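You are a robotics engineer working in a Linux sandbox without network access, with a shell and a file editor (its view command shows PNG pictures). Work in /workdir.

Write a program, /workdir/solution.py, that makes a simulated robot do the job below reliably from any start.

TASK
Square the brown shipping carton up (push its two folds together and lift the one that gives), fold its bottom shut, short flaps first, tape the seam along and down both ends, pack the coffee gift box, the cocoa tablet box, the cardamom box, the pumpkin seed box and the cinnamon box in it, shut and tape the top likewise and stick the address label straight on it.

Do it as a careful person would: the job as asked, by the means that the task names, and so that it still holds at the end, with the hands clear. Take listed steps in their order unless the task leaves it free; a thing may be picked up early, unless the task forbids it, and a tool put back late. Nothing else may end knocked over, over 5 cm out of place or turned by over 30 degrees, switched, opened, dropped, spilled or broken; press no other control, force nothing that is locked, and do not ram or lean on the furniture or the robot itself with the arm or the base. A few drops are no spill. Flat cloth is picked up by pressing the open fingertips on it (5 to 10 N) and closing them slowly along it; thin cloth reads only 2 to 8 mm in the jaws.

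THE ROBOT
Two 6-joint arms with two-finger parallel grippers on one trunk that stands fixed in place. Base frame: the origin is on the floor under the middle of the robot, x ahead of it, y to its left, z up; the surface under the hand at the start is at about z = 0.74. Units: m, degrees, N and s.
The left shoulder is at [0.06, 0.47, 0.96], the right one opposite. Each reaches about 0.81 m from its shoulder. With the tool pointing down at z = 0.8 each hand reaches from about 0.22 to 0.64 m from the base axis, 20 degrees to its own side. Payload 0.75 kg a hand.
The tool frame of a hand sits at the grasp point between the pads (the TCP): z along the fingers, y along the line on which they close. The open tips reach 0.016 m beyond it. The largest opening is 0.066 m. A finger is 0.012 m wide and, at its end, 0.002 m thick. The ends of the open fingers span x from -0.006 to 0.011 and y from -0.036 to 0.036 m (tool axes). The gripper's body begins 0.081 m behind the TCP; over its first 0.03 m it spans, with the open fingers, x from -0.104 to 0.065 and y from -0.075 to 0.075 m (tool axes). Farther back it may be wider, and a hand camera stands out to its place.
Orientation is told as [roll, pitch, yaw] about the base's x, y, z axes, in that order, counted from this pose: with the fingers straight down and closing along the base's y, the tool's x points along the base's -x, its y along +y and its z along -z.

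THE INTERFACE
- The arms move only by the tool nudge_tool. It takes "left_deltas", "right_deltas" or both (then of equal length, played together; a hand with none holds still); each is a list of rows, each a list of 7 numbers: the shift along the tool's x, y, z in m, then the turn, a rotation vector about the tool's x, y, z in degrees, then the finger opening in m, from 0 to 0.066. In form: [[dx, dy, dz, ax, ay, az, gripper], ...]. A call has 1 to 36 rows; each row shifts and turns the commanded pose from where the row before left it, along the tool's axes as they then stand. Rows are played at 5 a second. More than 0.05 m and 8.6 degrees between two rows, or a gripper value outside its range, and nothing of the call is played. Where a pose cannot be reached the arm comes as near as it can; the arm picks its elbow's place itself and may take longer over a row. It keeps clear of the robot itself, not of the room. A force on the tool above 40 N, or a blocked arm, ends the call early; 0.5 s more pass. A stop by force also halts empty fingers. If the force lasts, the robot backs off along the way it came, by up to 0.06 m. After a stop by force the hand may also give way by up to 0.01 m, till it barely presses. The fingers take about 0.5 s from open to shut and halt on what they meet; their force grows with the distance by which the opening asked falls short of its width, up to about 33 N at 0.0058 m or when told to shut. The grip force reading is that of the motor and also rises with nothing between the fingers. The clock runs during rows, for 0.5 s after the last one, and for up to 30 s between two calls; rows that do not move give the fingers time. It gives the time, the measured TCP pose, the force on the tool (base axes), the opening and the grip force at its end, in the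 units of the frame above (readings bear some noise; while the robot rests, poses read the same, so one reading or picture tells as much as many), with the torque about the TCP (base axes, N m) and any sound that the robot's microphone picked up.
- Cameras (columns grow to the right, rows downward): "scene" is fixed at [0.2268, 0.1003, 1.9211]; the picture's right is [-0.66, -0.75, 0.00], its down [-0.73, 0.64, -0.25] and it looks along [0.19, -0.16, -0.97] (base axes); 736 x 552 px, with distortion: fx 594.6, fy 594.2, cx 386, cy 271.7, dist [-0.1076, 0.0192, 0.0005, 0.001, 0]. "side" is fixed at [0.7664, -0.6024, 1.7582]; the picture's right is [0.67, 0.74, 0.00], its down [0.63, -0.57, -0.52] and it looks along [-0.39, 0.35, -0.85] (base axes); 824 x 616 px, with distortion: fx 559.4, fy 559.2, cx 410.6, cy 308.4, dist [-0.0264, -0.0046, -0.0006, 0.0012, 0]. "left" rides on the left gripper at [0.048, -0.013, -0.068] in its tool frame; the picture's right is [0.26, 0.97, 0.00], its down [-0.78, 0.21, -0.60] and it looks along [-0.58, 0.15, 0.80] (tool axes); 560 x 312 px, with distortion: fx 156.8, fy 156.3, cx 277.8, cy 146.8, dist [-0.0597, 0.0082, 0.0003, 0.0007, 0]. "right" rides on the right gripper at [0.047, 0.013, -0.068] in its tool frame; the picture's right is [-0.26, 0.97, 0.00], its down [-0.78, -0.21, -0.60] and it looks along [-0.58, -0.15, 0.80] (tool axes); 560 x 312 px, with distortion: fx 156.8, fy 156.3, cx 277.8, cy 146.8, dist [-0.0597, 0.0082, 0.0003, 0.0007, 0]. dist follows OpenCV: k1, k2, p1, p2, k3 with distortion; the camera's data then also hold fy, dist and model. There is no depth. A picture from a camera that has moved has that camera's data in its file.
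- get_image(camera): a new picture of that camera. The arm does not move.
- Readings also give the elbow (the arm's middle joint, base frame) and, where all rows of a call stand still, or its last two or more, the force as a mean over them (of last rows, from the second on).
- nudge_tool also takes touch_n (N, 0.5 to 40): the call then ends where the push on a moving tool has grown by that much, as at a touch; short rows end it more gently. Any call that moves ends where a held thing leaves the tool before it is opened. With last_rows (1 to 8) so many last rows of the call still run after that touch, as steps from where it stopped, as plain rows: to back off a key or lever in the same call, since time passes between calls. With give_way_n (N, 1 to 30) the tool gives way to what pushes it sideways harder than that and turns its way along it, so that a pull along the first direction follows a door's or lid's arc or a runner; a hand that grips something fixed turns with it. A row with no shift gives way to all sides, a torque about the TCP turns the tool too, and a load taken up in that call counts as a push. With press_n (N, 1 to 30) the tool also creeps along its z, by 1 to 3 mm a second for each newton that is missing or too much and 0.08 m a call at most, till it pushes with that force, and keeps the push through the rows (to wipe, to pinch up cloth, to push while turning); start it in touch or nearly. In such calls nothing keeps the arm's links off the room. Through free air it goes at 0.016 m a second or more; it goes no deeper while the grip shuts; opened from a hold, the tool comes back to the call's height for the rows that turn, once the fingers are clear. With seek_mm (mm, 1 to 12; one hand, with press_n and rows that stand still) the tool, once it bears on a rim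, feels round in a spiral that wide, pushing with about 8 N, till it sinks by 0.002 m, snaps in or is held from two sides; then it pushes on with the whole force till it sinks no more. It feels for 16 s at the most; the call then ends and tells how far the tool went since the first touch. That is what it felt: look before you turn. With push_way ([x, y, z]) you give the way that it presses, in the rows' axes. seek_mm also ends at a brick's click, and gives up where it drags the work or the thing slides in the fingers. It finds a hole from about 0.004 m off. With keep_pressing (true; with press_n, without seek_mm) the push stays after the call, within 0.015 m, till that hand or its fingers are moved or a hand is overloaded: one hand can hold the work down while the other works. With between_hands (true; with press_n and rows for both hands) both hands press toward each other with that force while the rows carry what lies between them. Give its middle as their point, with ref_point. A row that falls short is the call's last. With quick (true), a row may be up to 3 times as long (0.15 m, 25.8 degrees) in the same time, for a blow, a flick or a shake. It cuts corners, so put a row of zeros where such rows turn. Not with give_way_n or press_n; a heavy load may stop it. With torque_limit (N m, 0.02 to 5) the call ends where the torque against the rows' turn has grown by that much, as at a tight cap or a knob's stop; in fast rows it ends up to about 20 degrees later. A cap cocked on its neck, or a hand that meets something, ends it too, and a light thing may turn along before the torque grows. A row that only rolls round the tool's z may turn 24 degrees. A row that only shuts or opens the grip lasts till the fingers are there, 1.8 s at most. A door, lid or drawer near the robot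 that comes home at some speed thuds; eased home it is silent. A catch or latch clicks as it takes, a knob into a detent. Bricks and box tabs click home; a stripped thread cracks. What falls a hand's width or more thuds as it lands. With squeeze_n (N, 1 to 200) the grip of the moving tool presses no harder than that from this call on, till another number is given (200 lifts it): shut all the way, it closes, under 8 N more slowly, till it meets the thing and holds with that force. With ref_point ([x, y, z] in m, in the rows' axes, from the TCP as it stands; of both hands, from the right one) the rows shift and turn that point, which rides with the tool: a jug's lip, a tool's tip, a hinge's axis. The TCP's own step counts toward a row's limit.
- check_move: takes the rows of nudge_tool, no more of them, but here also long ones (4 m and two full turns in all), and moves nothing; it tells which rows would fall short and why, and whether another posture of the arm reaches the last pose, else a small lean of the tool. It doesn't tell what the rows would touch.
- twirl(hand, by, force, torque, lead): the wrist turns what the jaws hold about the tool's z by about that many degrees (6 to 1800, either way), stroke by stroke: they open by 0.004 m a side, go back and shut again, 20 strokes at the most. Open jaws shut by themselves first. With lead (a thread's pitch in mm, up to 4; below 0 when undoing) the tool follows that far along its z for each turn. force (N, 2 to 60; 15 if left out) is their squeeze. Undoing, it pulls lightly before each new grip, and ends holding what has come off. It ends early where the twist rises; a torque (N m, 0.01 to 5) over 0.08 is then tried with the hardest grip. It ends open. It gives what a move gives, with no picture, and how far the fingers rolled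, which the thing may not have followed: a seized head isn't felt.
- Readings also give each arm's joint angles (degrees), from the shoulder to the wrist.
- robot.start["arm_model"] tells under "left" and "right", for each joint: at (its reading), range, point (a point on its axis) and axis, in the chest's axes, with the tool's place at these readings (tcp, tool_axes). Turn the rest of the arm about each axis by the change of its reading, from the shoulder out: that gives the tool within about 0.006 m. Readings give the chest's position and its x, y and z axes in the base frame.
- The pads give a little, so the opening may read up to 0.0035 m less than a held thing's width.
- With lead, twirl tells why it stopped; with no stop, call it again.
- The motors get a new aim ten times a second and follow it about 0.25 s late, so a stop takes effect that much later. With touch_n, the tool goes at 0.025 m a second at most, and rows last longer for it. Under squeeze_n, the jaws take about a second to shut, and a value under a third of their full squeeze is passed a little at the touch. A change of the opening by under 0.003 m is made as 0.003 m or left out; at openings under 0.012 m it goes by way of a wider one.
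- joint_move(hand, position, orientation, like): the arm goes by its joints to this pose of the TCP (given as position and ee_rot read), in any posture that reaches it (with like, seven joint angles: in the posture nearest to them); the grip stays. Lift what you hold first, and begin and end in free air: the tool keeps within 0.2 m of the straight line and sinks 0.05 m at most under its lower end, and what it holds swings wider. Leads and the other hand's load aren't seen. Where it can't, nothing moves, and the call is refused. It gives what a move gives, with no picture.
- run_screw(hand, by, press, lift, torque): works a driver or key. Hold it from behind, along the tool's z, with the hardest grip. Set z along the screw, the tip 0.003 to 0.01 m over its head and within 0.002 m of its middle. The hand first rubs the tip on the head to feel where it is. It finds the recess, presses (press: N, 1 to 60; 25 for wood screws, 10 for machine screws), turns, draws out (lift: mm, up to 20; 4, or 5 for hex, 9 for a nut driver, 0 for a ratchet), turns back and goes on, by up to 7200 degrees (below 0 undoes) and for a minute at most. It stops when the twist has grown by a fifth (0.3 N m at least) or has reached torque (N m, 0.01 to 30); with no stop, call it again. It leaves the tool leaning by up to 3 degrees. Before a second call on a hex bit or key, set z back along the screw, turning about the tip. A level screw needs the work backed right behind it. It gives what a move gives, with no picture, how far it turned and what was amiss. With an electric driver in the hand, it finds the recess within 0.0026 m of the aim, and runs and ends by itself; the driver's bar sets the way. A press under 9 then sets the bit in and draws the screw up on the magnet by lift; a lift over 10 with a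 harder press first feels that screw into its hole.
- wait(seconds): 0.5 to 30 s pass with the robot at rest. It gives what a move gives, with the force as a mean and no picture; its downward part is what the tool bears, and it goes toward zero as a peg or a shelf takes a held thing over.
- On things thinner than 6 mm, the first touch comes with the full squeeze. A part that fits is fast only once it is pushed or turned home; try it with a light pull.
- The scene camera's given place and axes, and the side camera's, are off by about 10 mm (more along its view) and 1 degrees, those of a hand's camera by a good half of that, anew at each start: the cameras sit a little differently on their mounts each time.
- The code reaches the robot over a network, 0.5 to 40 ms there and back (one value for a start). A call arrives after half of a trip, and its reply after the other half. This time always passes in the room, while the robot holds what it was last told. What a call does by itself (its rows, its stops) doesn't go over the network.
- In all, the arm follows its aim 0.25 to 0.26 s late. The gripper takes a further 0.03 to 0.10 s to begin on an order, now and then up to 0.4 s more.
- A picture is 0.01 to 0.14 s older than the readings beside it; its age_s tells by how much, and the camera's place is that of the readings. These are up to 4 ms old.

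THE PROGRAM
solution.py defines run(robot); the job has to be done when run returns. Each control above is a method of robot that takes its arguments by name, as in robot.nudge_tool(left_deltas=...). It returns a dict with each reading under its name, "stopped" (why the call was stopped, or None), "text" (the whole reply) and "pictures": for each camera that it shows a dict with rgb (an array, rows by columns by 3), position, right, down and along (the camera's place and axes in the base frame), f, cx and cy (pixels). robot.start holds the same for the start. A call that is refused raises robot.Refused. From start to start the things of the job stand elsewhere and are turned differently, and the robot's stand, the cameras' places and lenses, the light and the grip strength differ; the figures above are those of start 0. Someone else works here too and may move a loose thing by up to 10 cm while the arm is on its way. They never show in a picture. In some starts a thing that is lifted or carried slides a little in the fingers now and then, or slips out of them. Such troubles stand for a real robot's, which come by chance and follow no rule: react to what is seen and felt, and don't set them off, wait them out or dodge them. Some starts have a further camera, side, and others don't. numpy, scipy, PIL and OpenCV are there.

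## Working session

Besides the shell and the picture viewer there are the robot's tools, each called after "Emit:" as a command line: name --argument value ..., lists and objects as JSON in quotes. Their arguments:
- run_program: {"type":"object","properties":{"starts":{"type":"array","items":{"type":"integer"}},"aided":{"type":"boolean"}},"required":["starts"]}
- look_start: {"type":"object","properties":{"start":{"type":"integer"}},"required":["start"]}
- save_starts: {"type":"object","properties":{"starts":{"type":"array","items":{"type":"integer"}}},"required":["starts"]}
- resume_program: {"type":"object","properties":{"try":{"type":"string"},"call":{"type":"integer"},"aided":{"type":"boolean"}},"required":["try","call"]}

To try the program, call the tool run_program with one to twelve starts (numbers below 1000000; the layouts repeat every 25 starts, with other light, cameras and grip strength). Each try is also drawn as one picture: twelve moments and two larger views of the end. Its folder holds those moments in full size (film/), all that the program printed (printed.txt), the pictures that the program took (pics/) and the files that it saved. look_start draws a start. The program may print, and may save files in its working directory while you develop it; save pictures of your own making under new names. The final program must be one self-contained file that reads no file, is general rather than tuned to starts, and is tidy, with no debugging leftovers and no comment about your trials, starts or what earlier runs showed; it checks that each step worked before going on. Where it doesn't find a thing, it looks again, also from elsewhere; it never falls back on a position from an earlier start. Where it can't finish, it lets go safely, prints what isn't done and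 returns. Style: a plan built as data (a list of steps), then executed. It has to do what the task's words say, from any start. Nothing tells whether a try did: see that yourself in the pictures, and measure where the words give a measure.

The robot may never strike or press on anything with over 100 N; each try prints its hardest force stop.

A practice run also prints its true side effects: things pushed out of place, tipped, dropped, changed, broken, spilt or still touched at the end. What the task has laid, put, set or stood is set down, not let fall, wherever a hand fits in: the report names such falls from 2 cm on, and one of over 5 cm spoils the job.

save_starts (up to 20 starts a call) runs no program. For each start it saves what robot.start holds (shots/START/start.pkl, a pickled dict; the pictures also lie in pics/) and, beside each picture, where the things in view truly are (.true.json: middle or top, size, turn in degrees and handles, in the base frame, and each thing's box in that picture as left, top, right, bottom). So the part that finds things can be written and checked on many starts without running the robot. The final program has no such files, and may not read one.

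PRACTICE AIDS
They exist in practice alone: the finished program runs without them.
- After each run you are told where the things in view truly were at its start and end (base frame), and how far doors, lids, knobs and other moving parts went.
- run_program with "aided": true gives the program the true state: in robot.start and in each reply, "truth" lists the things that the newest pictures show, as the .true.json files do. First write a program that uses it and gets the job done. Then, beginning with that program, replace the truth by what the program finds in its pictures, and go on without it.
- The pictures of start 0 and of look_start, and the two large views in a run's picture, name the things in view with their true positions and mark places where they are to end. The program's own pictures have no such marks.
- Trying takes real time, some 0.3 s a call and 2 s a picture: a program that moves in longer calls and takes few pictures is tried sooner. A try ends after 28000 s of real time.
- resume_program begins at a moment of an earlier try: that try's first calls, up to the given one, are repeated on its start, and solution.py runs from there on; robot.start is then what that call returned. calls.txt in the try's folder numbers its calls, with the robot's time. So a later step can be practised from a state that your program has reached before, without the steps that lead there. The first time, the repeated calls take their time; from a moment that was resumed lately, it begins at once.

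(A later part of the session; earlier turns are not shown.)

```bash
cd /workdir; cat src/z_plan.py; cat src/f_square.py
```

```text
# --------------------------------------------------------------------------- after a mishap

def withdraw(job, arm):
    """Lift a hand clear of the carton; one that carries nothing is opened and drawn back first."""
    if job.taken and job.taken.arm is arm:
        lowest = roller_of(arm.pose)[2] - 0.04 if job.taken.name == "tape gun" else arm.tips[2]
    else:
        job.rig.grip(**{arm.side: min(arm.gap + 0.025, OPEN)})
        job.rig.move_one(arm, backed(arm.goal, 0.025), step=0.008)
        lowest = arm.tips[2]
    job.rig.move_one(arm, shifted(arm.goal, max(1.02 - lowest, 0) * Z), step=0.012)


def put_back(job):
    """Lay down what a hand still holds where it was taken."""
    if not job.taken:
        return
    arm, name, pose = job.taken
    if name == "tape gun" and holds_gun(arm):
        put_gun_back(job)
    elif name == "address label" or arm.gap > 0.01:
        job.rig.swing_one(arm, shifted(pose, 0.12 * Z, 0))
        job.rig.move_one(arm, pose._replace(gap=0), step=0.008)
        job.rig.move_one(arm, [pose, backed(pose, 0.06), shifted(backed(pose, 0.06), 0.1 * Z)], step=0.008)
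    job.taken = None
    arm.trim[:] = 0


def park(job):
    job.rig.swing(*(None if job.taken and job.taken.arm is arm else PARKED for arm in job.rig.arms.values()))


def let_go(job):
    """Get both hands empty and out of the way, as far as that can be done."""
    rig = job.rig
    moves = [partial(withdraw, job, arm) for arm in rig.arms.values() if norm(arm.goal_q - PARKED.q) > 1]
    for move in moves + [partial(put_back, job), partial(park, job)]:
        try:
            move()
        except (Trouble, rig.robot.Refused) as trouble:
            print("While letting go:", trouble)


def review(job):
    """Find out afresh where the carton is and how its flaps stand."""
    require(not job.taken, "a hand is not empty")
    site = job.site
    if site.level == LYING:
        shapes = [Carton(site._replace(opening=angle), wall_doubt=6) for angle in (2, 12, 24)]
    else:
        shapes = [Carton(site, flaps, 8, 8) for flaps in (UP, (10, 10, 40, 40), (10, 10, 90, 90), SHUT)]
    job.inspect(*shapes, far=0.18, turn=44)
    job.rig.swing(PARKED, PARKED)


# --------------------------------------------------------------------------- the plan

ATTEMPTS = 4
PACKING_SITE = Site(vec(0.4, 0, 0), 157, ON_BOTTOM)
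SLOTS = {"coffee gift box": Slot(-0.056, -0.038, 0, 22, (23, -17)),
         "cocoa tablet box": Slot(0.056, -0.038, 0, 22, (0,)),
         "cardamom box": Slot(0.045, 0.036, 0, 20, (6,)),
         "pumpkin seed box": Slot(-0.052, 0.036, 0, 20, (23, -20)),
         "cinnamon box": Slot(-0.052, 0.03, 0.032, 16, (21, -20))}
TAPING = [take_gun, tape_far_end, tape_seam, tape_near_end, put_gun_back, check_tape]

# Each stage begins and ends with empty hands. After a mishap it begins anew, and steps that are done pass by themselves.
PLAN = [("find the things", [survey]),
        ("square the carton up", [make_room, open_carton, stand_carton_up, square_carton]),
        ("fold the bottom's short flaps", [fold_bottom_short_flaps]),
        ("shut and tape the bottom", [partial(move_carton, site=WORK_SITE), fold_long_flaps, *TAPING]),
        ("turn the carton over", [partial(roll_carton, site=Site(vec(0.4, -0.025, 0), 162, ON_END), grip=(-0.025, 0.012)),
                                  partial(roll_carton, site=PACKING_SITE, grip=(-0.036, 0.025)),
                                  partial(move_carton, site=PACKING_SITE)]),
        *((f"pack the {name}", [partial(pack_box, name=name, slot=slot)]) for name, slot in SLOTS.items()),
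        ("shut and tape the top", [partial(move_carton, site=WORK_SITE._replace(level=ON_BOTTOM)),
                                   partial(fold_top_short_flaps, along=0.06), partial(fold_long_flaps, along=0.06), *TAPING]),
        ("stick the label on", [take_label, stick_label]),
        ("rub the label on", [rub_label])]


def carry_out(job, steps):
    """Go through the steps of a stage, anew after each mishap; returns whether they have all worked."""
    for attempt in range(ATTEMPTS):
        try:
            if attempt and survey not in steps:
                review(job)
            for step in steps:
                step(job)
            return True
        except Exception as trouble:
            print("Trouble:", trouble)
            let_go(job)
    return False


def run(robot):
    job = Job(robot)
    for index, (_, steps) in enumerate(PLAN):
        if not carry_out(job, steps):
            print("Not done:", "; ".join(name for name, _ in PLAN[index:]))
            return
    print("The carton is packed, taped and labelled.")


# --------------------------------------------------------------------------- squaring the carton up

AJAR = 15  # so far the lying carton stays open, at least, once its creases have given
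CRAMPED = 0.36  # with the wrist nearer to the shoulder, an arm cannot press well along the table


def at_flat(site, way, y, z, lean, x=0):
    """The left fingertips (way 1) or the right ones, so far to their own side of the lying carton and over the table."""
    axes = rot_z(site.yaw)
    return tips_at(site.centre + axes @ vec(x - 0.015, way * y, TABLE + z), axes @ aim(vec(0, -way * sin(lean), -cos(lean)), x=way * Y), 0.04)


def make_room(job):
    """Slide the flat carton away from where it cramps an arm, or from a thing that leaves no room beside its folds."""
    rig, start = job.rig, job.site

    def beside(site, out):
        return at_flat(site, 1, LENGTH / 2 + out, 0, 7), at_flat(site, -1, LENGTH / 2 + WIDTH + out, 0, 7)

    def pressing(site, z):
        return at_flat(site, 1, 0.06, z, 5), at_flat(site, -1, 0.16, z, 5)

    room = clearance(np.vstack([hand_at(pose) for pose in beside(start, -0.01)]), job.obstacles(job.loose))[0]
    cramped = min(map(Arm.reach, rig.arms.values(), beside(start, 0))) < CRAMPED
    if start.level != LYING or start.opening > 5 or (room > -0.007 and not cramped):
        return
    end = start._replace(centre=vec(0.46, start.centre[1], 0), yaw=0) if cramped else start
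    end = job.room_for(end, *beside(end, 0.017), margin=0)
    beyond = end._replace(centre=end.centre + 0.008 * unit(end.centre - start.centre + 1e-9))
    rig.swing(PARKED, PARKED)
    rig.swing(*pressing(start, 0.12))
    rig.move(*pressing(start, 0.03))
    rig.settle()
    rig.move(*pressing(start, 0), step=0.003)
    rig.follow([pressing(beyond, -0.002), pressing(end, 0.03)], step=0.005)
    rig.back_off(0.12)
    job.inspect(Carton(end, wall_doubt=0))
    angles('slid to %s' % mm(end.centre))


def open_carton(job):
    """Push the folds of the flat carton together and lift the right one, so that the creases give."""
    rig, (origin, yaw, level, opening) = job.rig, job.site
    if level != LYING or opening > AJAR:
        return
    axes, hand, ajar = rot_z(yaw), partial(at_flat, job.site), opening if opening > 5 else 0
    shift = np.clip(origin[1] + 0.06, 0.02, 0.15)  # lets both hands reach when the walls stand
    outward = max(0.335 - (origin + axes @ vec(-0.1, -0.076, 0))[0], 0)  # leaves room for a hand at the near flaps

    def at_folds(out, left_z, right_z, lean=5, angle=ajar):
        return (hand(1, LENGTH / 2 + out, left_z, lean),
                hand(-1, LENGTH / 2 + WIDTH * cos(angle) + out, right_z + WIDTH * sin(angle), lean))

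    def opened(angle, x, slack=0):
        slid, share = shift * ramp(angle, 30, 90), ramp(angle, 35, 85)
        return (hand(1, LENGTH / 2 - 0.06 * share * cos(angle) + slack - slid, 0.06 * share * sin(angle), 15 + 23 * share, x),
                hand(-1, LENGTH / 2 + WIDTH * cos(angle) + 0.002 + slid, WIDTH * sin(angle) - 0.02 * share, 15 + 13 * share, x))

    def squeezed(angle, force):
        """Fingers at the table bear on it, or they would ride up over the folds."""
        left, right = at_folds(0.001, 0, 0.001, 15, max(angle, ajar))
        push = force * unit(right.p - left.p)
        return rig.left.pushing(left, push - 2.5 * Z), rig.right.pushing(right, -push - (0 if angle else 1.5) * Z)

    rig.swing(PARKED, PARKED)
    rig.swing(*at_folds(-0.01, 0.12, 0.12))
    rig.move(*at_folds(-0.005, 0.03, 0.035))
    rig.settle()
    rig.follow([at_folds(0, 0.018, 0.022), at_folds(0.017, 0.015, 0.018), at_folds(0.017, -0.001, -0.002)], step=0.005)
    rig.move(*squeezed(0, 6), step=0.005)
    for force in (21, 27, 32):
        rig.move(*squeezed(0, force), step=0.005, rest=2)
        forces('push')
        apart = norm(rig.left.tips - rig.right.tips)
        require(ajar or apart > LENGTH + WIDTH - 0.012, "the fingers have slipped over the carton's folds")
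        rig.follow([squeezed(8, force), squeezed(16, force), squeezed(23, 0.7 * force)], step=0.003)
        forces('lift')
        if ajar or norm(rig.left.tips - rig.right.tips) < apart - 0.0035 or DRY:
            break
        rig.move(*squeezed(0, 8), step=0.005)
    else:
        raise Trouble("the carton's creases do not give")
    rig.follow([opened(angle, outward * ramp(angle, 35, 85)) for angle in (30, 40, 50, 60, 70, 80, 86)], step=0.008)
    forces('wide'); angles('wide')
    rig.follow([opened(angle, outward, 0.02) for angle in (76, 65, 50, 35)], step=0.012)
    rig.back_off(0.15)
    job.inspect(*(Carton(Site(origin + outward * axes[:, 0], yaw, LYING, angle), wall_doubt=12) for angle in (24, 6)))
    require(job.site.opening > AJAR, "the carton has stayed flat")


def holds_flap(arm):
    return 0.001 < arm.gap < 0.006


def stand_carton_up(job):
    """Take the carton by its upper bottom flap and stand it on its top flaps."""
    rig, (centre, yaw, level, opening) = job.rig, job.site
    if level != LYING:
        return
    origin, axes = centre + TABLE * Z, rot_z(yaw)
    site = Site(vec(0.39, -0.06, 0), 105, ON_FLAPS, 45)
    edge, grip = (LONG_HINGE + FLAP) * X, vec(-0.101, -0.095, SHEET + WIDTH * sin(opening))
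    slant = 32 + 14 * ramp(centre[1], 0.05, 0.13)  # of the fingers on the flap: it lets the hand reach farther to the left

    def raised(angle, pitch, gap=0):
        return Pose(origin + axes @ (edge + rot_y(angle) @ (grip - edge)), axes @ rot_y(pitch) @ aim(heading(slant), y=-Z), gap)

    def carried(angle, lift):
        """The flap gives under the carton's weight, so the fingers turn ahead of it."""
        pose, share = raised(angle, angle + 7), ramp(angle, 24, 80)
        foot, turn = origin + axes @ edge, site.yaw - 90 - yaw
        shift = flat(site.at(grip[1] + WIDTH * cos(opening), WIDTH / 2, 0) - foot - rot_z(turn) @ (raised(90, 90).p - foot))
        return Pose(foot + shift * share + rot_z(turn * share) @ (pose.p - foot) + lift * Z, rot_z(turn * share) @ pose.R, 0)

    site, ready = job.room_for(site, right=carried(90, 0.02), margin=0.035), backed(raised(0, 45, OPEN), 0.06)
    rig.swing(right=[shifted(ready, 0.08 * Z), ready])
    rig.settle("right")
    rig.move(right=[raised(0, 45, OPEN), raised(8, 40, 0.05), raised(16, 34, 0.03), raised(24, 32)], step=0.012, rest=4)
    angles('pinch %.4f'%rig.right.gap)
    require(holds_flap(rig.right), "the flap is not between the fingers")
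    rig.move(right=[carried(55, 0.025), carried(72, 0.06), carried(90, 0.085), carried(90, 0.04)], step=0.015, turn=4, rest=3, by_joints=True)
    angles('hang %s'%mm(site.centre))
    hanging = rig.right.lag[2]
    for lift in np.arange(0.025, -0.011, -0.007):
        rig.move(right=carried(90, lift), step=0.007, rest=0)
        if rig.right.lag[2] > hanging + 0.006:
            break
    angles('up %.3f'%lift)
    rig.grip(right=0.03)
    rig.move(right=backed(rig.right.goal, 0.09))
    job.inspect(*(Carton(site._replace(opening=angle), wall_doubt=8) for angle in (30, 45)), Carton(job.site))
    require(job.site.level == ON_FLAPS, "the carton does not stand")


def pinching_short_flaps(site, up, gap):
    return [Pose(site.at(way * LENGTH / 2, way * 0.01, up), aim(site.across * sin(tilt) - Z * cos(tilt), x=-site.across), gap)
            for way, tilt in ((1, 12), (-1, 18))]


def pinch_flaps(rig, pinching):
    """Bring both hands down over two standing flaps and close them."""
    rig.swing(*(backed(pose, 0.07) for pose in pinching(0.113, 0.04)))
    rig.settle()
    rig.move(*pinching(0.113, 0.04), step=0.012)
    rig.grip(left=0, right=0)
    require(all(map(holds_flap, rig.arms.values())), "a flap is not between the fingers")


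def set_down(rig, pinching):
    rig.move(*pinching(0.106, 0), step=0.005)
    rig.grip(left=0.03, right=0.03)
    rig.back_off(0.07)


def square_carton(job):
    """Hold the carton by its short flaps and bend it past square, as it springs back."""
    rig = job.rig
    if abs(job.site.opening - 90) < 12:
        return
    pinch_flaps(rig, partial(pinching_short_flaps, job.site))
    square = job.room_for(Site(vec(0.41, -0.015, 0), 92, ON_FLAPS))
    past = job.room_for(Site(square.centre, 88, ON_FLAPS, 143))
    stages = [vec(*site.centre, site.yaw, site.opening) for site in (job.site, square, past, square)]
    for one, other in zip(stages, stages[1:]):
        rig.follow([pinching_short_flaps(Site(v[:3], v[3], ON_FLAPS, v[4]), 0.128, 0) for v in np.linspace(one, other, 5)],
                   step=0.012, turn=5)
        angles('stage')
    set_down(rig, partial(pinching_short_flaps, square))
    job.inspect(*(Carton(square._replace(opening=angle), wall_doubt=8) for angle in (87, 70)))
    require(abs(job.site.opening - 90) < 12, "the carton is not square")
```

```bash
cd /workdir; cat src/c_sight.py; cat src/d_things.py
```

```text
# --------------------------------------------------------------------------- pictures

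WORK_AREA = grid(np.arange(0.3, 0.72, 0.01), np.arange(-0.65, 0.65, 0.01), [TABLE])
WHITE = (0.11, -0.09)  # the tint that overexposed pixels have lost


def covers(blocks, eye, rays):
    """Whether each ray from the eye meets any of the blocks."""
    hit = np.zeros(len(rays), bool)
    for centre, inverse in zip(blocks[:, 0], np.linalg.inv(blocks[:, 1:])):
        start, way = ((eye - centre) @ inverse)[:, None], inverse.T @ rays.T + 1e-12
        one, other = (-1 - start) / way, (1 - start) / way
        hit |= np.maximum(np.minimum(one, other).max(0), 0) < np.maximum(one, other).min(0)
    return hit


class View:
    """One picture, its camera, and its colours told relative to the blue of the table."""

    def __init__(self, picture, arm, guesses):
        self.rgb = picture["rgb"].astype(np.float32)
        self.focal = vec(picture["f"], picture.get("fy", picture["f"]))
        self.centre = vec(picture["cx"], picture["cy"])
        self.dist = vec(*picture.get("dist", [0] * 5))
        self.given = Pose(vec(*picture["position"]), np.array([picture["right"], picture["down"], picture["along"]]).T)
        self.arm, self.guesses = arm, guesses
        if arm:
            self.told, self.q, self.gap = arm.told, arm.q, arm.gap
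            self.given = Pose((self.given.p - arm.told.p) @ arm.told.R, arm.told.R.T @ self.given.R)
        self.state = self.tool = self.eye = self.axes = self.colours = None
        self.shades = {}
        self.place()

    def place(self):
        """Put the camera where the guesses have it: the first moves it on its mount, the last with its hand."""
        state = np.concatenate([guess.value for guess in self.guesses])
        if not np.array_equal(state, self.state):
            self.state, self.eye, self.axes = state, self.given.p + state[:3], rotation(state[3:6]) @ self.given.R
            if self.arm:
                p, R, _ = self.arm.corrected(self.told, self.q)
                self.tool = Pose(p + state[-6:-3], rotation(state[-3:]) @ R)
                self.eye, self.axes = self.tool.p + self.tool.R @ self.eye, self.tool.R @ self.axes

    def project(self, points):
        local = (points - self.eye) @ self.axes
        x, y = np.clip(local[..., :2] / np.maximum(local[..., 2:], 1e-3), -3.5, 3.5).T
        k1, k2, p1, p2, k3 = self.dist
        r = x * x + y * y
        radial = 1 + r * (k1 + r * (k2 + r * k3))
        return np.array([x * radial + 2 * p1 * x * y + p2 * (r + 2 * x * x),
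                         y * radial + p1 * (r + 2 * y * y) + 2 * p2 * x * y]).T * self.focal + self.centre

    def rays(self, pixels):
        ideal = ((np.asarray(pixels, float) - self.centre) / self.focal).reshape(-1, 1, 2)
        plain = cv2.undistortPointsIter(ideal, np.eye(3), self.dist, None, None, (cv2.TERM_CRITERIA_COUNT, 20, 0))
        return np.insert(plain[:, 0], 2, 1, axis=1) @ self.axes.T

    def sample(self, image, pixels):
        """The image's values at pixels, given as an array of rows of points."""
        parts = [cv2.remap(image, np.float32(pixels[at:at + 30000]), None, cv2.INTER_LINEAR) for at in range(0, len(pixels), 30000)]
        return np.concatenate(parts) if parts else np.zeros(pixels.shape[:2] + image.shape[2:])

    def hide(self, blocks):
        """Note which pixels the blocks stand before."""
        height, width = self.rgb.shape[:2]
        pixels = grid(np.arange(2, height, 4), np.arange(2, width, 4))[:, ::-1]
        covered = covers(blocks, self.eye, self.rays(pixels)).reshape(len(range(2, height, 4)), -1)
        clear = cv2.resize(np.float32(~covered), (width, height))
        clear[[0, -1]] = clear[:, [0, -1]] = 0
        self.shades["clear"] = cv2.erode(np.float32(clear > 0.5), np.ones((7, 7)))

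    def shows(self, points):
        ahead = (points - self.eye) @ self.axes[:, 2] > 0.02
        return ahead & (self.sample(self.shades["clear"], self.project(points)[:, None])[:, 0] > 0.5)

    def balance(self, table=None):
        """Tell each pixel's log red and log blue over green and its light relative to the table's; returns these."""
        logs = np.log(cv2.GaussianBlur(self.rgb, (0, 0), 0.7) + 8)
        colours = np.dstack([logs[..., 0] - logs[..., 1], logs[..., 2] - logs[..., 1], logs.mean(2)])
        shown = WORK_AREA[self.shows(WORK_AREA)]
        if len(shown) > 100:
            seen = self.sample(colours, self.project(shown)[:, None])[:, 0]
            seen = seen[seen[:, 2] > np.percentile(seen[:, 2], 90) - 0.8]
            blueness = seen[:, 1] - seen[:, 0]
            if table is None:
                table = np.median(seen[blueness > np.percentile(blueness, 85) - 0.15], axis=0)
            alike = seen[np.linalg.norm(seen[:, :2] - table[:2], axis=1) < 0.12]
            if len(alike) > 30:
                table = vec(*table[:2], np.median(alike[:, 2]))
        self.colours = np.float32(colours - table)
        glare = cv2.GaussianBlur(ramp(self.rgb.max(2), 238, 252) * ramp(self.rgb.min(2), 200, 230), (0, 0), 0.7)
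        self.colours[..., :2] += glare[..., None] * (WHITE - self.colours[..., :2])
        return table

    def shade(self, name):
        """How much each pixel is of the named colour, from 0 to 1."""
        if name not in self.shades:
            self.shades[name] = 1 - self.shade(name[4:]) if name.startswith("not ") \
                else np.float32(COLOURS[name](*self.colours.transpose(2, 0, 1)))
        return self.shades[name]


COLOURS = {
    "table": lambda red, blue, light: (ramp(np.abs(red - blue + 0.04 + 0.05 * light), 0.2, 0.13) * ramp(np.abs(red + blue), 0.17, 0.09)
                                       * ramp(light, -1.4, -1.1)),
    "card": lambda red, blue, light: (ramp(red - blue, 0.3, 0.45) * ramp(red - blue, 1.6, 1.35) * ramp(red, -0.05, 0.05)
                                      * ramp(blue + 0.6 * red, 0.05, -0.05) * ramp(light, -1.5, -1.2)),
    "red": lambda red, blue, light: ramp(red + 0.6 * blue, 0.35, 0.55),
    "tape": lambda red, blue, light: ramp(red - blue, 0.85, 1.15),
    "dark": lambda red, blue, light: ramp(light, -0.55, -0.85),
    "white": lambda red, blue, light: (np.maximum(ramp(light, -0.25, 0.05) * ramp(red - blue, 0.05, 0.11), ramp(light, 0.15, 0.24))
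                                       * ramp(red - blue, 0.5, 0.42)),
}


class Shape(Guess):
    """A thing made of blocks, which follow from some numbers; the first three are x, y and yaw."""

    def __init__(self, build, colours, value, spread):
        super().__init__(value, spread)
        self.build, self.colours, self.built = build, colours, (None, None)

    @property
    def blocks(self):
        if self.built[0] != tuple(self.value):
            self.built = tuple(self.value), self.build(*self.value)
        return self.built[1]

    @property
    def centre(self):
        return flat(self.value)

    @property
    def yaw(self):
        return self.value[2]

    def outline(self, view, spacing=0.008):
        """A function that gives points along its outline in the view; their tangents, and the way outward."""
        blocks, index, local, along = self.blocks, [], [], []
        for number, lengths in enumerate(np.linalg.norm(blocks[:, 1:], axis=2)):
            for axis, count in enumerate((2 * lengths / spacing).astype(int)):
                for corner in ((1, 1), (1, -1), (-1, 1), (-1, -1)):
                    local += [(1, *corner[:axis], (2 * k + 1) / count - 1, *corner[axis:]) for k in range(count)]
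                index += [number] * 4 * count
                along += [axis + 1] * 4 * count
        index, local = np.array(index), np.array(local)
        points, tangents = np.einsum("nk,nkd->nd", local, blocks[index]), blocks[index, along]
        rays = points - view.eye
        aside = np.cross(rays, tangents)
        aside /= np.linalg.norm(aside, axis=1)[:, None]
        hair = aside * np.linalg.norm(rays, axis=1)[:, None] * 0.4 / view.focal[0]
        this, that = covers(blocks, view.eye, rays + hair), covers(blocks, view.eye, rays - hair)
        keep = (this != that) & view.shows(points)
        index, local = index[keep], local[keep]
        return (lambda: np.einsum("nk,nkd->nd", local, self.blocks[index]), tangents[keep],
                np.where(this[:, None], -aside, aside)[keep])


class Fingers:
    """The outline of the open fingers in their own hand's camera, the nearer finger first."""
    colours = ("dark", "not dark")
    CORNERS = np.array([[(0.0143, 0.0415, -0.009), (0.0084, 0.0325, TIP), (-0.0028, 0.033, TIP), (-0.017, 0.0368, -0.024)],
                        [(0.0155, -0.0352, -0.009), (0.008, -0.0325, TIP), (-0.0024, -0.033, TIP), (-0.0016, -0.0267, -0.024)]])

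    def outline(self, view):
        corners, steps = self.CORNERS * (1, view.arm.sign, 1), np.r_[0:0.9:12j, 1.25:1.75:4j, 2.08:2.99:14j]
        tangents = np.diff(corners, axis=1)[:, steps.astype(int)]
        points = corners[:, steps.astype(int)] + tangents * (steps % 1)[:, None]
        outward = points - corners.mean(1, keepdims=True)
        return (lambda: view.tool.p + points.reshape(-1, 3) @ view.tool.R.T,
                tangents.reshape(-1, 3) @ view.tool.R.T, outward.reshape(-1, 3) @ view.tool.R.T)


class Sighting:
    """The places where a view shows the edges of a shape, looked for within reach pixels of its outline."""

    def __init__(self, view, shape, reach):
        view.place()
        self.view, self.shape = view, shape
        self.points, tangents, outward = shape.outline(view)
        self.found = np.zeros(len(tangents), bool)
        self.normals = self.places = np.zeros((0, 2))
        if len(tangents):
            pixels, ahead, beside = (view.project(self.points() + 0.002 * way) for way in (0, tangents, outward))
            normals = (ahead - pixels)[:, ::-1] * (1, -1)
            normals *= (np.sign((normals * (beside - pixels)).sum(1)) / (np.linalg.norm(normals, axis=1) + 1e-12))[:, None]
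            self.look_along(pixels, normals, reach)

    def look_along(self, pixels, normals, reach):
        view, offsets = self.view, np.arange(-reach - 5, reach + 5.1, 0.5)
        lines = pixels[:, None] + offsets[:, None] * normals[:, None]
        inside, outside = (ndimage.uniform_filter1d(view.sample(view.shade(name), lines), 5, axis=1)
                           for name in self.shape.colours)
        merit = inside[:, 5:-15] * outside[:, 16:-4] * (1 - 0.5 * outside[:, 5:-15])
        best = np.argmax(merit * (1 - 0.25 * np.abs(offsets[10:-10]) / reach)
                         + 0.1 * (outside[:, 12:-8] - outside[:, 8:-12]), axis=1)
        places = pixels + offsets[best + 10, None] * normals
        for _ in range(2):
            profile = view.sample(view.rgb, places[:, None] + np.arange(-3, 3.1, 0.5)[:, None] * normals[:, None])
            profile -= profile[:, -2:].mean(1, keepdims=True)
            contrast = profile[:, :2].mean(1)
            share = np.einsum("nkc,nc->nk", profile, contrast) / ((contrast ** 2).sum(1)[:, None] + 1)
            places += (0.5 * np.clip(share, 0, 1).sum(1, keepdims=True) - 3.25) * normals
        self.found = (merit[np.arange(len(best)), best] > 0.45) & (np.linalg.norm(contrast, axis=1) > 12)
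        self.normals, self.places = normals[self.found], places[self.found]

    def misses(self):
        """By how many pixels the outline lies outside the edges found for it."""
        self.view.place()
        return ((self.view.project(self.points()[self.found]) - self.places) * self.normals).sum(1)


def fit(pairs, guesses, reaches):
    """Adjust the guesses till, for each pair of view and shape, the outline lies on the edges; returns the sightings."""
    columns = [(guess, k) for guess in guesses for k in np.flatnonzero(guess.spread)]
    spread = vec(*(guess.spread[k] for guess, k in columns))
    for reach in reaches:
        sightings = [Sighting(view, shape, reach) for view, shape in pairs]
        for scale in (reach / 3, reach / 6):
            misses = [sighting.misses() for sighting in sightings]
            slopes = [np.zeros((len(part), len(columns))) for part in misses]
            for column, (guess, k) in enumerate(columns):
                guess.value[k] += 0.01 * guess.spread[k]
                for sighting, part, slope in zip(sightings, misses, slopes):
                    if len(part) and (guess is sighting.shape or guess in sighting.view.guesses):
                        slope[:, column] = (sighting.misses() - part) / 0.01
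                guess.value[k] -= 0.01 * guess.spread[k]
            misses, slopes = np.concatenate(misses), np.vstack(slopes)
            drift, step = vec(*(guess.value[k] - guess.prior[k] for guess, k in columns)) / spread, 0 * spread
            for _ in range(5):
                weighted = slopes.T / (1 + ((misses + slopes @ step) / max(scale, 0.5)) ** 2) / max(reach / 4, 1) ** 2
                step = -np.linalg.solve(weighted @ slopes + np.eye(len(columns)), weighted @ misses + drift)
            for (guess, k), change in zip(columns, step * spread):
                guess.value[k] += change
    return sightings


def match(sightings):
    """The share of the outline in sight that lies on edges."""
    return sum((np.abs(s.misses()) < 1.2).sum() for s in sightings) / (sum(len(s.found) for s in sightings) + 4)


def laid(points, places):
    """For each place (x, y, yaw) the points turned and shifted to it."""
    spots = (points[:, 0] + 1j * points[:, 1]) * np.exp(1j * np.radians(places[:, 2:])) + places[:, :1] + 1j * places[:, 1:2]
    return np.dstack([spots.real, spots.imag, np.broadcast_to(points[:, 2], spots.shape)])


def evidence(view, name, points):
    """How much the view has the colour at rows of points, on average for each row; hidden points count as a third."""
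    clear = view.shades["clear"]
    return view.sample(view.shade(name) * clear + (1 - clear) / 3 - 1 / 3, view.project(points)).mean(1) + 1 / 3


def likelihoods(view, shape, places, grain):
    """For each place, how well the colours on both sides of the shape's outline suit its standing there."""
    shown, view.shades["clear"] = view.shades["clear"], np.ones_like(view.shades["clear"])
    points, _, outward = shape.outline(view)
    view.shades["clear"] = shown
    every = max(len(outward) // 40, 1)
    return sum(evidence(view, name, laid(((points() + way * grain * outward - shape.centre) @ rot_z(shape.yaw))[::every], places))
               for name, way in zip(shape.colours, (-1, 1))) / 2


class Eyes:
    """Takes pictures and keeps what is known of the cameras."""

    def __init__(self, rig):
        self.rig = rig
        self.scene = Guess([0] * 6, [0.008, 0.008, 0.012, 0.7, 0.7, 0.7])
        self.tables = {}  # the table's colour in each camera

    def look(self, camera="scene"):
        return self.view(camera, self.rig.call("get_image", camera=camera)["pictures"][camera])

    def view(self, camera, picture):
        own = self.rig.arms.get(camera)
        slack = Guess([0] * 6, [0.0007] * 3 + [0.12] * 3)
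        view = View(picture, own, [own.mount, own.offsets, own.seat, slack] if own else [self.scene])
        view.hide(np.vstack([arm.blocks(arm.q, arm.gap)[np.r_[:6, 11] if arm is own else slice(None)]
                             for arm in self.rig.arms.values()]))
        self.tables[camera] = view.balance(self.tables.get(camera))
        return view


# --------------------------------------------------------------------------- the things of the job

LENGTH, WIDTH, FLAP, SHEET = 0.24, 0.17, 0.085, 0.0035  # the carton
LONG_HINGE, SHORT_HINGE = 0.051, 0.047  # from the middle of its walls
LYING = TABLE + SHEET / 2  # the level of the front wall while the carton lies on it
ON_FLAPS = TABLE + LONG_HINGE + FLAP  # the level of the walls' middle, as the carton stands
ON_END = TABLE + (LENGTH + SHEET) / 2
ON_BOTTOM = TABLE + LONG_HINGE + SHEET / 2
UP, SHORTS_IN, SHUT = (0, 0, 0, 0), (0, 0, 90, 90), (90, 90, 90, 90)  # the front, back, right and left upper flaps

# A box's print has 13 strips from end to end. Each has four cells from the edge to the middle line,
# and each cell three digits to the base 36 for its red, blue and light.
Box = namedtuple("Box", "size print")
BOXES = {
    "coffee gift box": Box((0.1, 0.054, 0.04),
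        "ebegchfbffbe fbeiekifkifk fbeiekifljgm eadhdihdihdi eadgchgcigci eadd9dd9dd9d fbeeaefbffae "
        "jflkgnkfmkgn miqmirminmhk mirmirmirmiq mirmirmirmir mirmirmirmir mirmirmiqmiq"),
    "cardamom box": Box((0.07, 0.046, 0.03),
        "bifeiiiinkio cigiinlgplfp dihkhpldmkak dihjhojdkjbj cigihmiejidh ciggikjhnjgm iimiinkiokip "
        "ljqljqljqljq ljrljrljrljr ljqljrljrliq hilhilhilhil bifbigdiidii aiebigdiidih"),
    "pumpkin seed box": Box((0.075, 0.048, 0.032),
        "nann8mn8mn8n n8lo6ko6kn7k n8mn7ln7ln7m n8nn7nn7nn7m n8nn7on6mn6m n9nn7on7nn7n mbomapmapmao "
        "mgqmgrmeplco ljrlirlfokcm ljsljrkinkhn ljslkrjlniml ljsljskkqklp ljrljsljrljr"),
    "cinnamon box": Box((0.09, 0.04, 0.028),
        "xhgxhiwhixhi xggxfiwfjwfi tdjtcjtcktdk oenofpofqngq oeonfpnfqngq qalqampbmpbm qakpbnoepnfp "
        "pdmngqnhpoho ofonhoqfjseh oenogoqflrfk qblpdnofopfo q9kq9lpbmpcn qakq9lpcnpdo"),
    "cocoa tablet box": Box((0.095, 0.052, 0.036),
        "tbisacrd9qea xbftagubcsce wbgsdkpgoohp sdkohqmirmir qfmmirmionil qgmmirmirmjr seknhqmismis "
        "vbhsdkogpnhq wceubgubgsci seardcrdbrdc ohhnhmnhmnhm pg7pf9ofaofa qg0pf5pf9pf8"),
}

PLATE = span((-0.3, -0.7, TABLE), (0.185, 0.7, 0.83))  # on which the arms stand
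LOOSE = (0.03, 0.03, 10)  # how far a thing may be off the place where it is looked for


def carton_blocks(opening, bottom_flaps=(0,) * 4, top_flaps=(0,) * 4):
    """Walls and flaps about the front wall's middle: x toward the top, y along that wall and z toward the back wall."""
    side = vec(0, -cos(opening), sin(opening))
    walls = ((0 * Y, Y, LENGTH, LONG_HINGE), (WIDTH * side, -Y, LENGTH, LONG_HINGE),
             ((WIDTH * side - LENGTH * Y) / 2, -side, WIDTH, SHORT_HINGE),
             ((WIDTH * side + LENGTH * Y) / 2, side, WIDTH, SHORT_HINGE))
    blocks = []
    for (middle, along, length, hinge), *angles in zip(walls, bottom_flaps, top_flaps):
        inward = vec(0, -along[2], along[1])
        blocks.append([middle, hinge * X, length / 2 * along, SHEET / 2 * inward])
        for way, angle in zip((-X, X), angles):
            out, face = way * cos(angle) + inward * sin(angle), inward * cos(angle) - way * sin(angle)
            blocks.append([middle + hinge * way + FLAP / 2 * out, FLAP / 2 * out, (length / 2 - 0.002) * along,
                           SHEET / 2 * face])
    return np.array(blocks)


def placed_carton(level, x, y, yaw, opening, *upper_flaps):
    if level == LYING:
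        return placed(carton_blocks(opening), vec(x, y, level), rot_z(yaw))
    along, across = heading(yaw), heading(yaw - 90)
    front = vec(x, y, level) - WIDTH / 2 * heading(yaw + opening - 180)
    axes = np.column_stack([-along, -Z, across] if level == ON_END else [-Z, along, across])
    return placed(carton_blocks(opening, upper_flaps, SHUT if level == ON_BOTTOM else UP), front, axes)


class Site(namedtuple("Site", "centre yaw level opening", defaults=(90,))):
    """Where the carton is; as it stands, 'along' runs with its seam and 'across' toward its back wall."""
    along = property(lambda self: heading(self.yaw))
    across = property(lambda self: heading(self.yaw + self.opening - 180))

    def at(self, along, across, up):
        return self.centre + along * self.along + across * self.across + (self.level + up) * Z


class Carton(Shape):
    """The carton at a site with its upper flaps folded in by some angles, and by how much its angles are in doubt."""
    site = property(lambda self: Site(self.centre, self.yaw, self.level, self.value[3]))
    flaps = property(lambda self: self.value[4:])

    def __init__(self, site, flaps=UP, wall_doubt=3, flap_doubt=4):
        self.level, lies = site.level, site.level == LYING
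        super().__init__(partial(placed_carton, site.level), ("card", "table" if lies else "not card"),
                         (*site.centre[:2], site.yaw, site.opening, *flaps), (*LOOSE, wall_doubt, *[0 if lies else flap_doubt] * 4))


def clearance(blocks, obstacles, shifts=np.zeros((1, 3))):
    """For each shift of the blocks, how far they keep from the obstacles that stand as high; negative if they overlap."""
    ways = np.array([heading(yaw) for yaw in range(0, 360, 10)] + [-Z]).T
    own, other = (way * part[:, 0] @ ways + np.abs(part[:, 1:] @ ways).sum(1) for way, part in ((1, blocks), (-1, obstacles)))
    return -(own[:, None] + other + (shifts @ ways)[:, None, None]).min(3).max((1, 2))


def disc_blocks(centre, radius, half_height):
    return [block(centre, rot_z(turn), (radius * cos(11.25), radius * sin(11.25), half_height))
            for turn in np.arange(0, 180, 22.5)]


# The tape gun about the middle of its handle: x toward the roller, z along the roll's axis.
GUN_REDS = np.array([span((-0.062, -0.01, -0.0135), (0.062, 0.01, 0.0135)), *disc_blocks(vec(0.1245, 0.024, 0.023), 0.0385, 0.001)])
GUN_TAPE = np.array([span((0.17, -0.04, -0.023), (0.23, -0.014, 0.027)), *disc_blocks(vec(0.2313, -0.031, 0.002), 0.019, 0.025),
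                     *disc_blocks(vec(0.1275, 0.024, 0.002), 0.052, 0.025)])
GUN_BULK = np.array([GUN_REDS[0], span((0.07, -0.028, -0.029), (0.178, 0.076, 0.029)), span((0.178, -0.04, -0.029), (0.242, 0.01, 0.029))])
GUN_LEVEL = TABLE + 0.029


def lying_gun(x, y, yaw, blocks=GUN_REDS):
    return placed(blocks, vec(x, y, GUN_LEVEL), rot_z(yaw))


def lying_box(size, x, y, yaw):
    return block(vec(x, y, TABLE + size[2] / 2), rot_z(yaw), vec(*size) / 2)[None]


def lying_label(x, y, yaw, z=0.815):
    return block(vec(x, y, z), rot_z(yaw), (0.057, 0.038, 0.0002))[None]


def standing_feeder(x, y, yaw):
    return np.vstack([placed([span((-0.085, -0.06, 0), (0.033, 0.06, 0.075))], vec(x, y, TABLE), rot_z(yaw)), lying_label(x, y, yaw)])


def put(shape, place):
    shape.value[:len(place)] = shape.prior[:len(place)] = place


def around(shape, far, step, turn, turn_step):
    """Places (x, y, yaw) within some distance and angle of the shape's."""
    near = np.arange(-far, far + step / 2, step)
    return shape.value[:3] + grid(near, near, np.arange(-turn, turn + turn_step / 2, turn_step))


def turned(spots, yaws):
    return np.c_[np.repeat(spots[:, :2], len(yaws), axis=0), np.tile(yaws, len(spots))]


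def printed(name):
    """The colours on the top of a box, cell by cell."""
    digits = vec(*(int(digit, 36) for digit in BOXES[name].print.replace(" ", ""))).reshape(13, 4, 3)
    return np.float32(0.065 * (digits[:, [0, 1, 2, 3, 2, 1, 0]].reshape(-1, 3) - 20))


def top_colours(view, box, places):
    """For each place, the colours that the view has where the cells of the box's top would be."""
    top = box.blocks[0]
    face = grid(np.linspace(-0.85, 0.85, 13), np.linspace(-0.8, 0.8, 7)) @ top[1:3] @ rot_z(box.yaw) + (top[0, 2] + top[3, 2]) * Z
    soft = cv2.GaussianBlur(view.colours, (0, 0), 0.0025 * view.focal[0] / norm(view.eye - top[0]))
    return np.concatenate([view.sample(soft, view.project(laid(face, places[at:at + 200]))) for at in range(0, len(places), 200)])


def correlation(colours, look, strips):
    """How well each of the colour patterns goes with the look, when so many strips of them are levelled out one by one."""
    seen, known = (pattern.reshape(len(pattern), strips, -1, 3) for pattern in (colours, look[None]))
    seen, known = (pattern - pattern.mean(2, keepdims=True) for pattern in (seen, known))
    return np.maximum((seen * known).sum((1, 2, 3)), 0) / np.sqrt((seen ** 2).sum((1, 2, 3)) * (known ** 2).sum() + 1e-3)


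def search(view, shape, places, grain):
    """Put the shape at that one of the places which suits the view best, and fit it there; returns its match."""
    if not len(places):
        return 0
    put(shape, places[np.argmax(likelihoods(view, shape, places, grain))])
    return match(fit([(view, shape)], [shape], (8, 4, 3)))


def recognise(view, box, look, places):
    """Put the box near that one of the places where its top has most of the look; returns how much, up to 1."""
    if not len(places):
        return 0
    for step, kept in ((0.003, 20), (0.001, 1), (0.001, 1)):
        colours = top_colours(view, box, places)
        alike = correlation(colours, look, 1) * ramp(np.linalg.norm((colours - look).mean(1)[:, :2], axis=1), 0.5, 0.25)
        if kept == 1:
            alike *= np.sqrt(correlation(colours, look, 13))
        best = places[np.argsort(-alike)[:kept]]
        put(box, best[0])
        places = (best[:, None] - best[0] + around(box, 2 * step, step, 2000 * step, 1000 * step)).reshape(-1, 3)
    return alike.max()


def spots_of(view, taken, near_edge, colour, z, step=0.008):
    """Points at the height z over the table, round which the view has the colour and none of the blocks taken."""
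    spots = grid(np.arange(near_edge + 0.01, 0.74, step), np.arange(-0.7, 0.7, step), [z])
    spots = spots[evidence(view, colour, spots[:, None] + grid([-0.007, 0, 0.007], [-0.007, 0, 0.007], [0])) > 0.7]
    spots = spots[evidence(view, "table", spots[:, None] + [0.1 * heading(yaw) for yaw in range(0, 360, 20)]) > 0.25]
    return spots[~covers(taken, view.eye, spots - view.eye)]


def table_edge(view):
    """The x at which the table begins."""
    xs = np.arange(0.4, 0.18, -0.002)
    blue = view.sample(view.shade("table"), view.project(grid(xs, np.arange(-0.55, 0.55, 0.02), [TABLE]).reshape(len(xs), -1, 3)))
    return xs[np.argmax(np.append(blue.mean(1)[:-1] < 0.15, True))]
```

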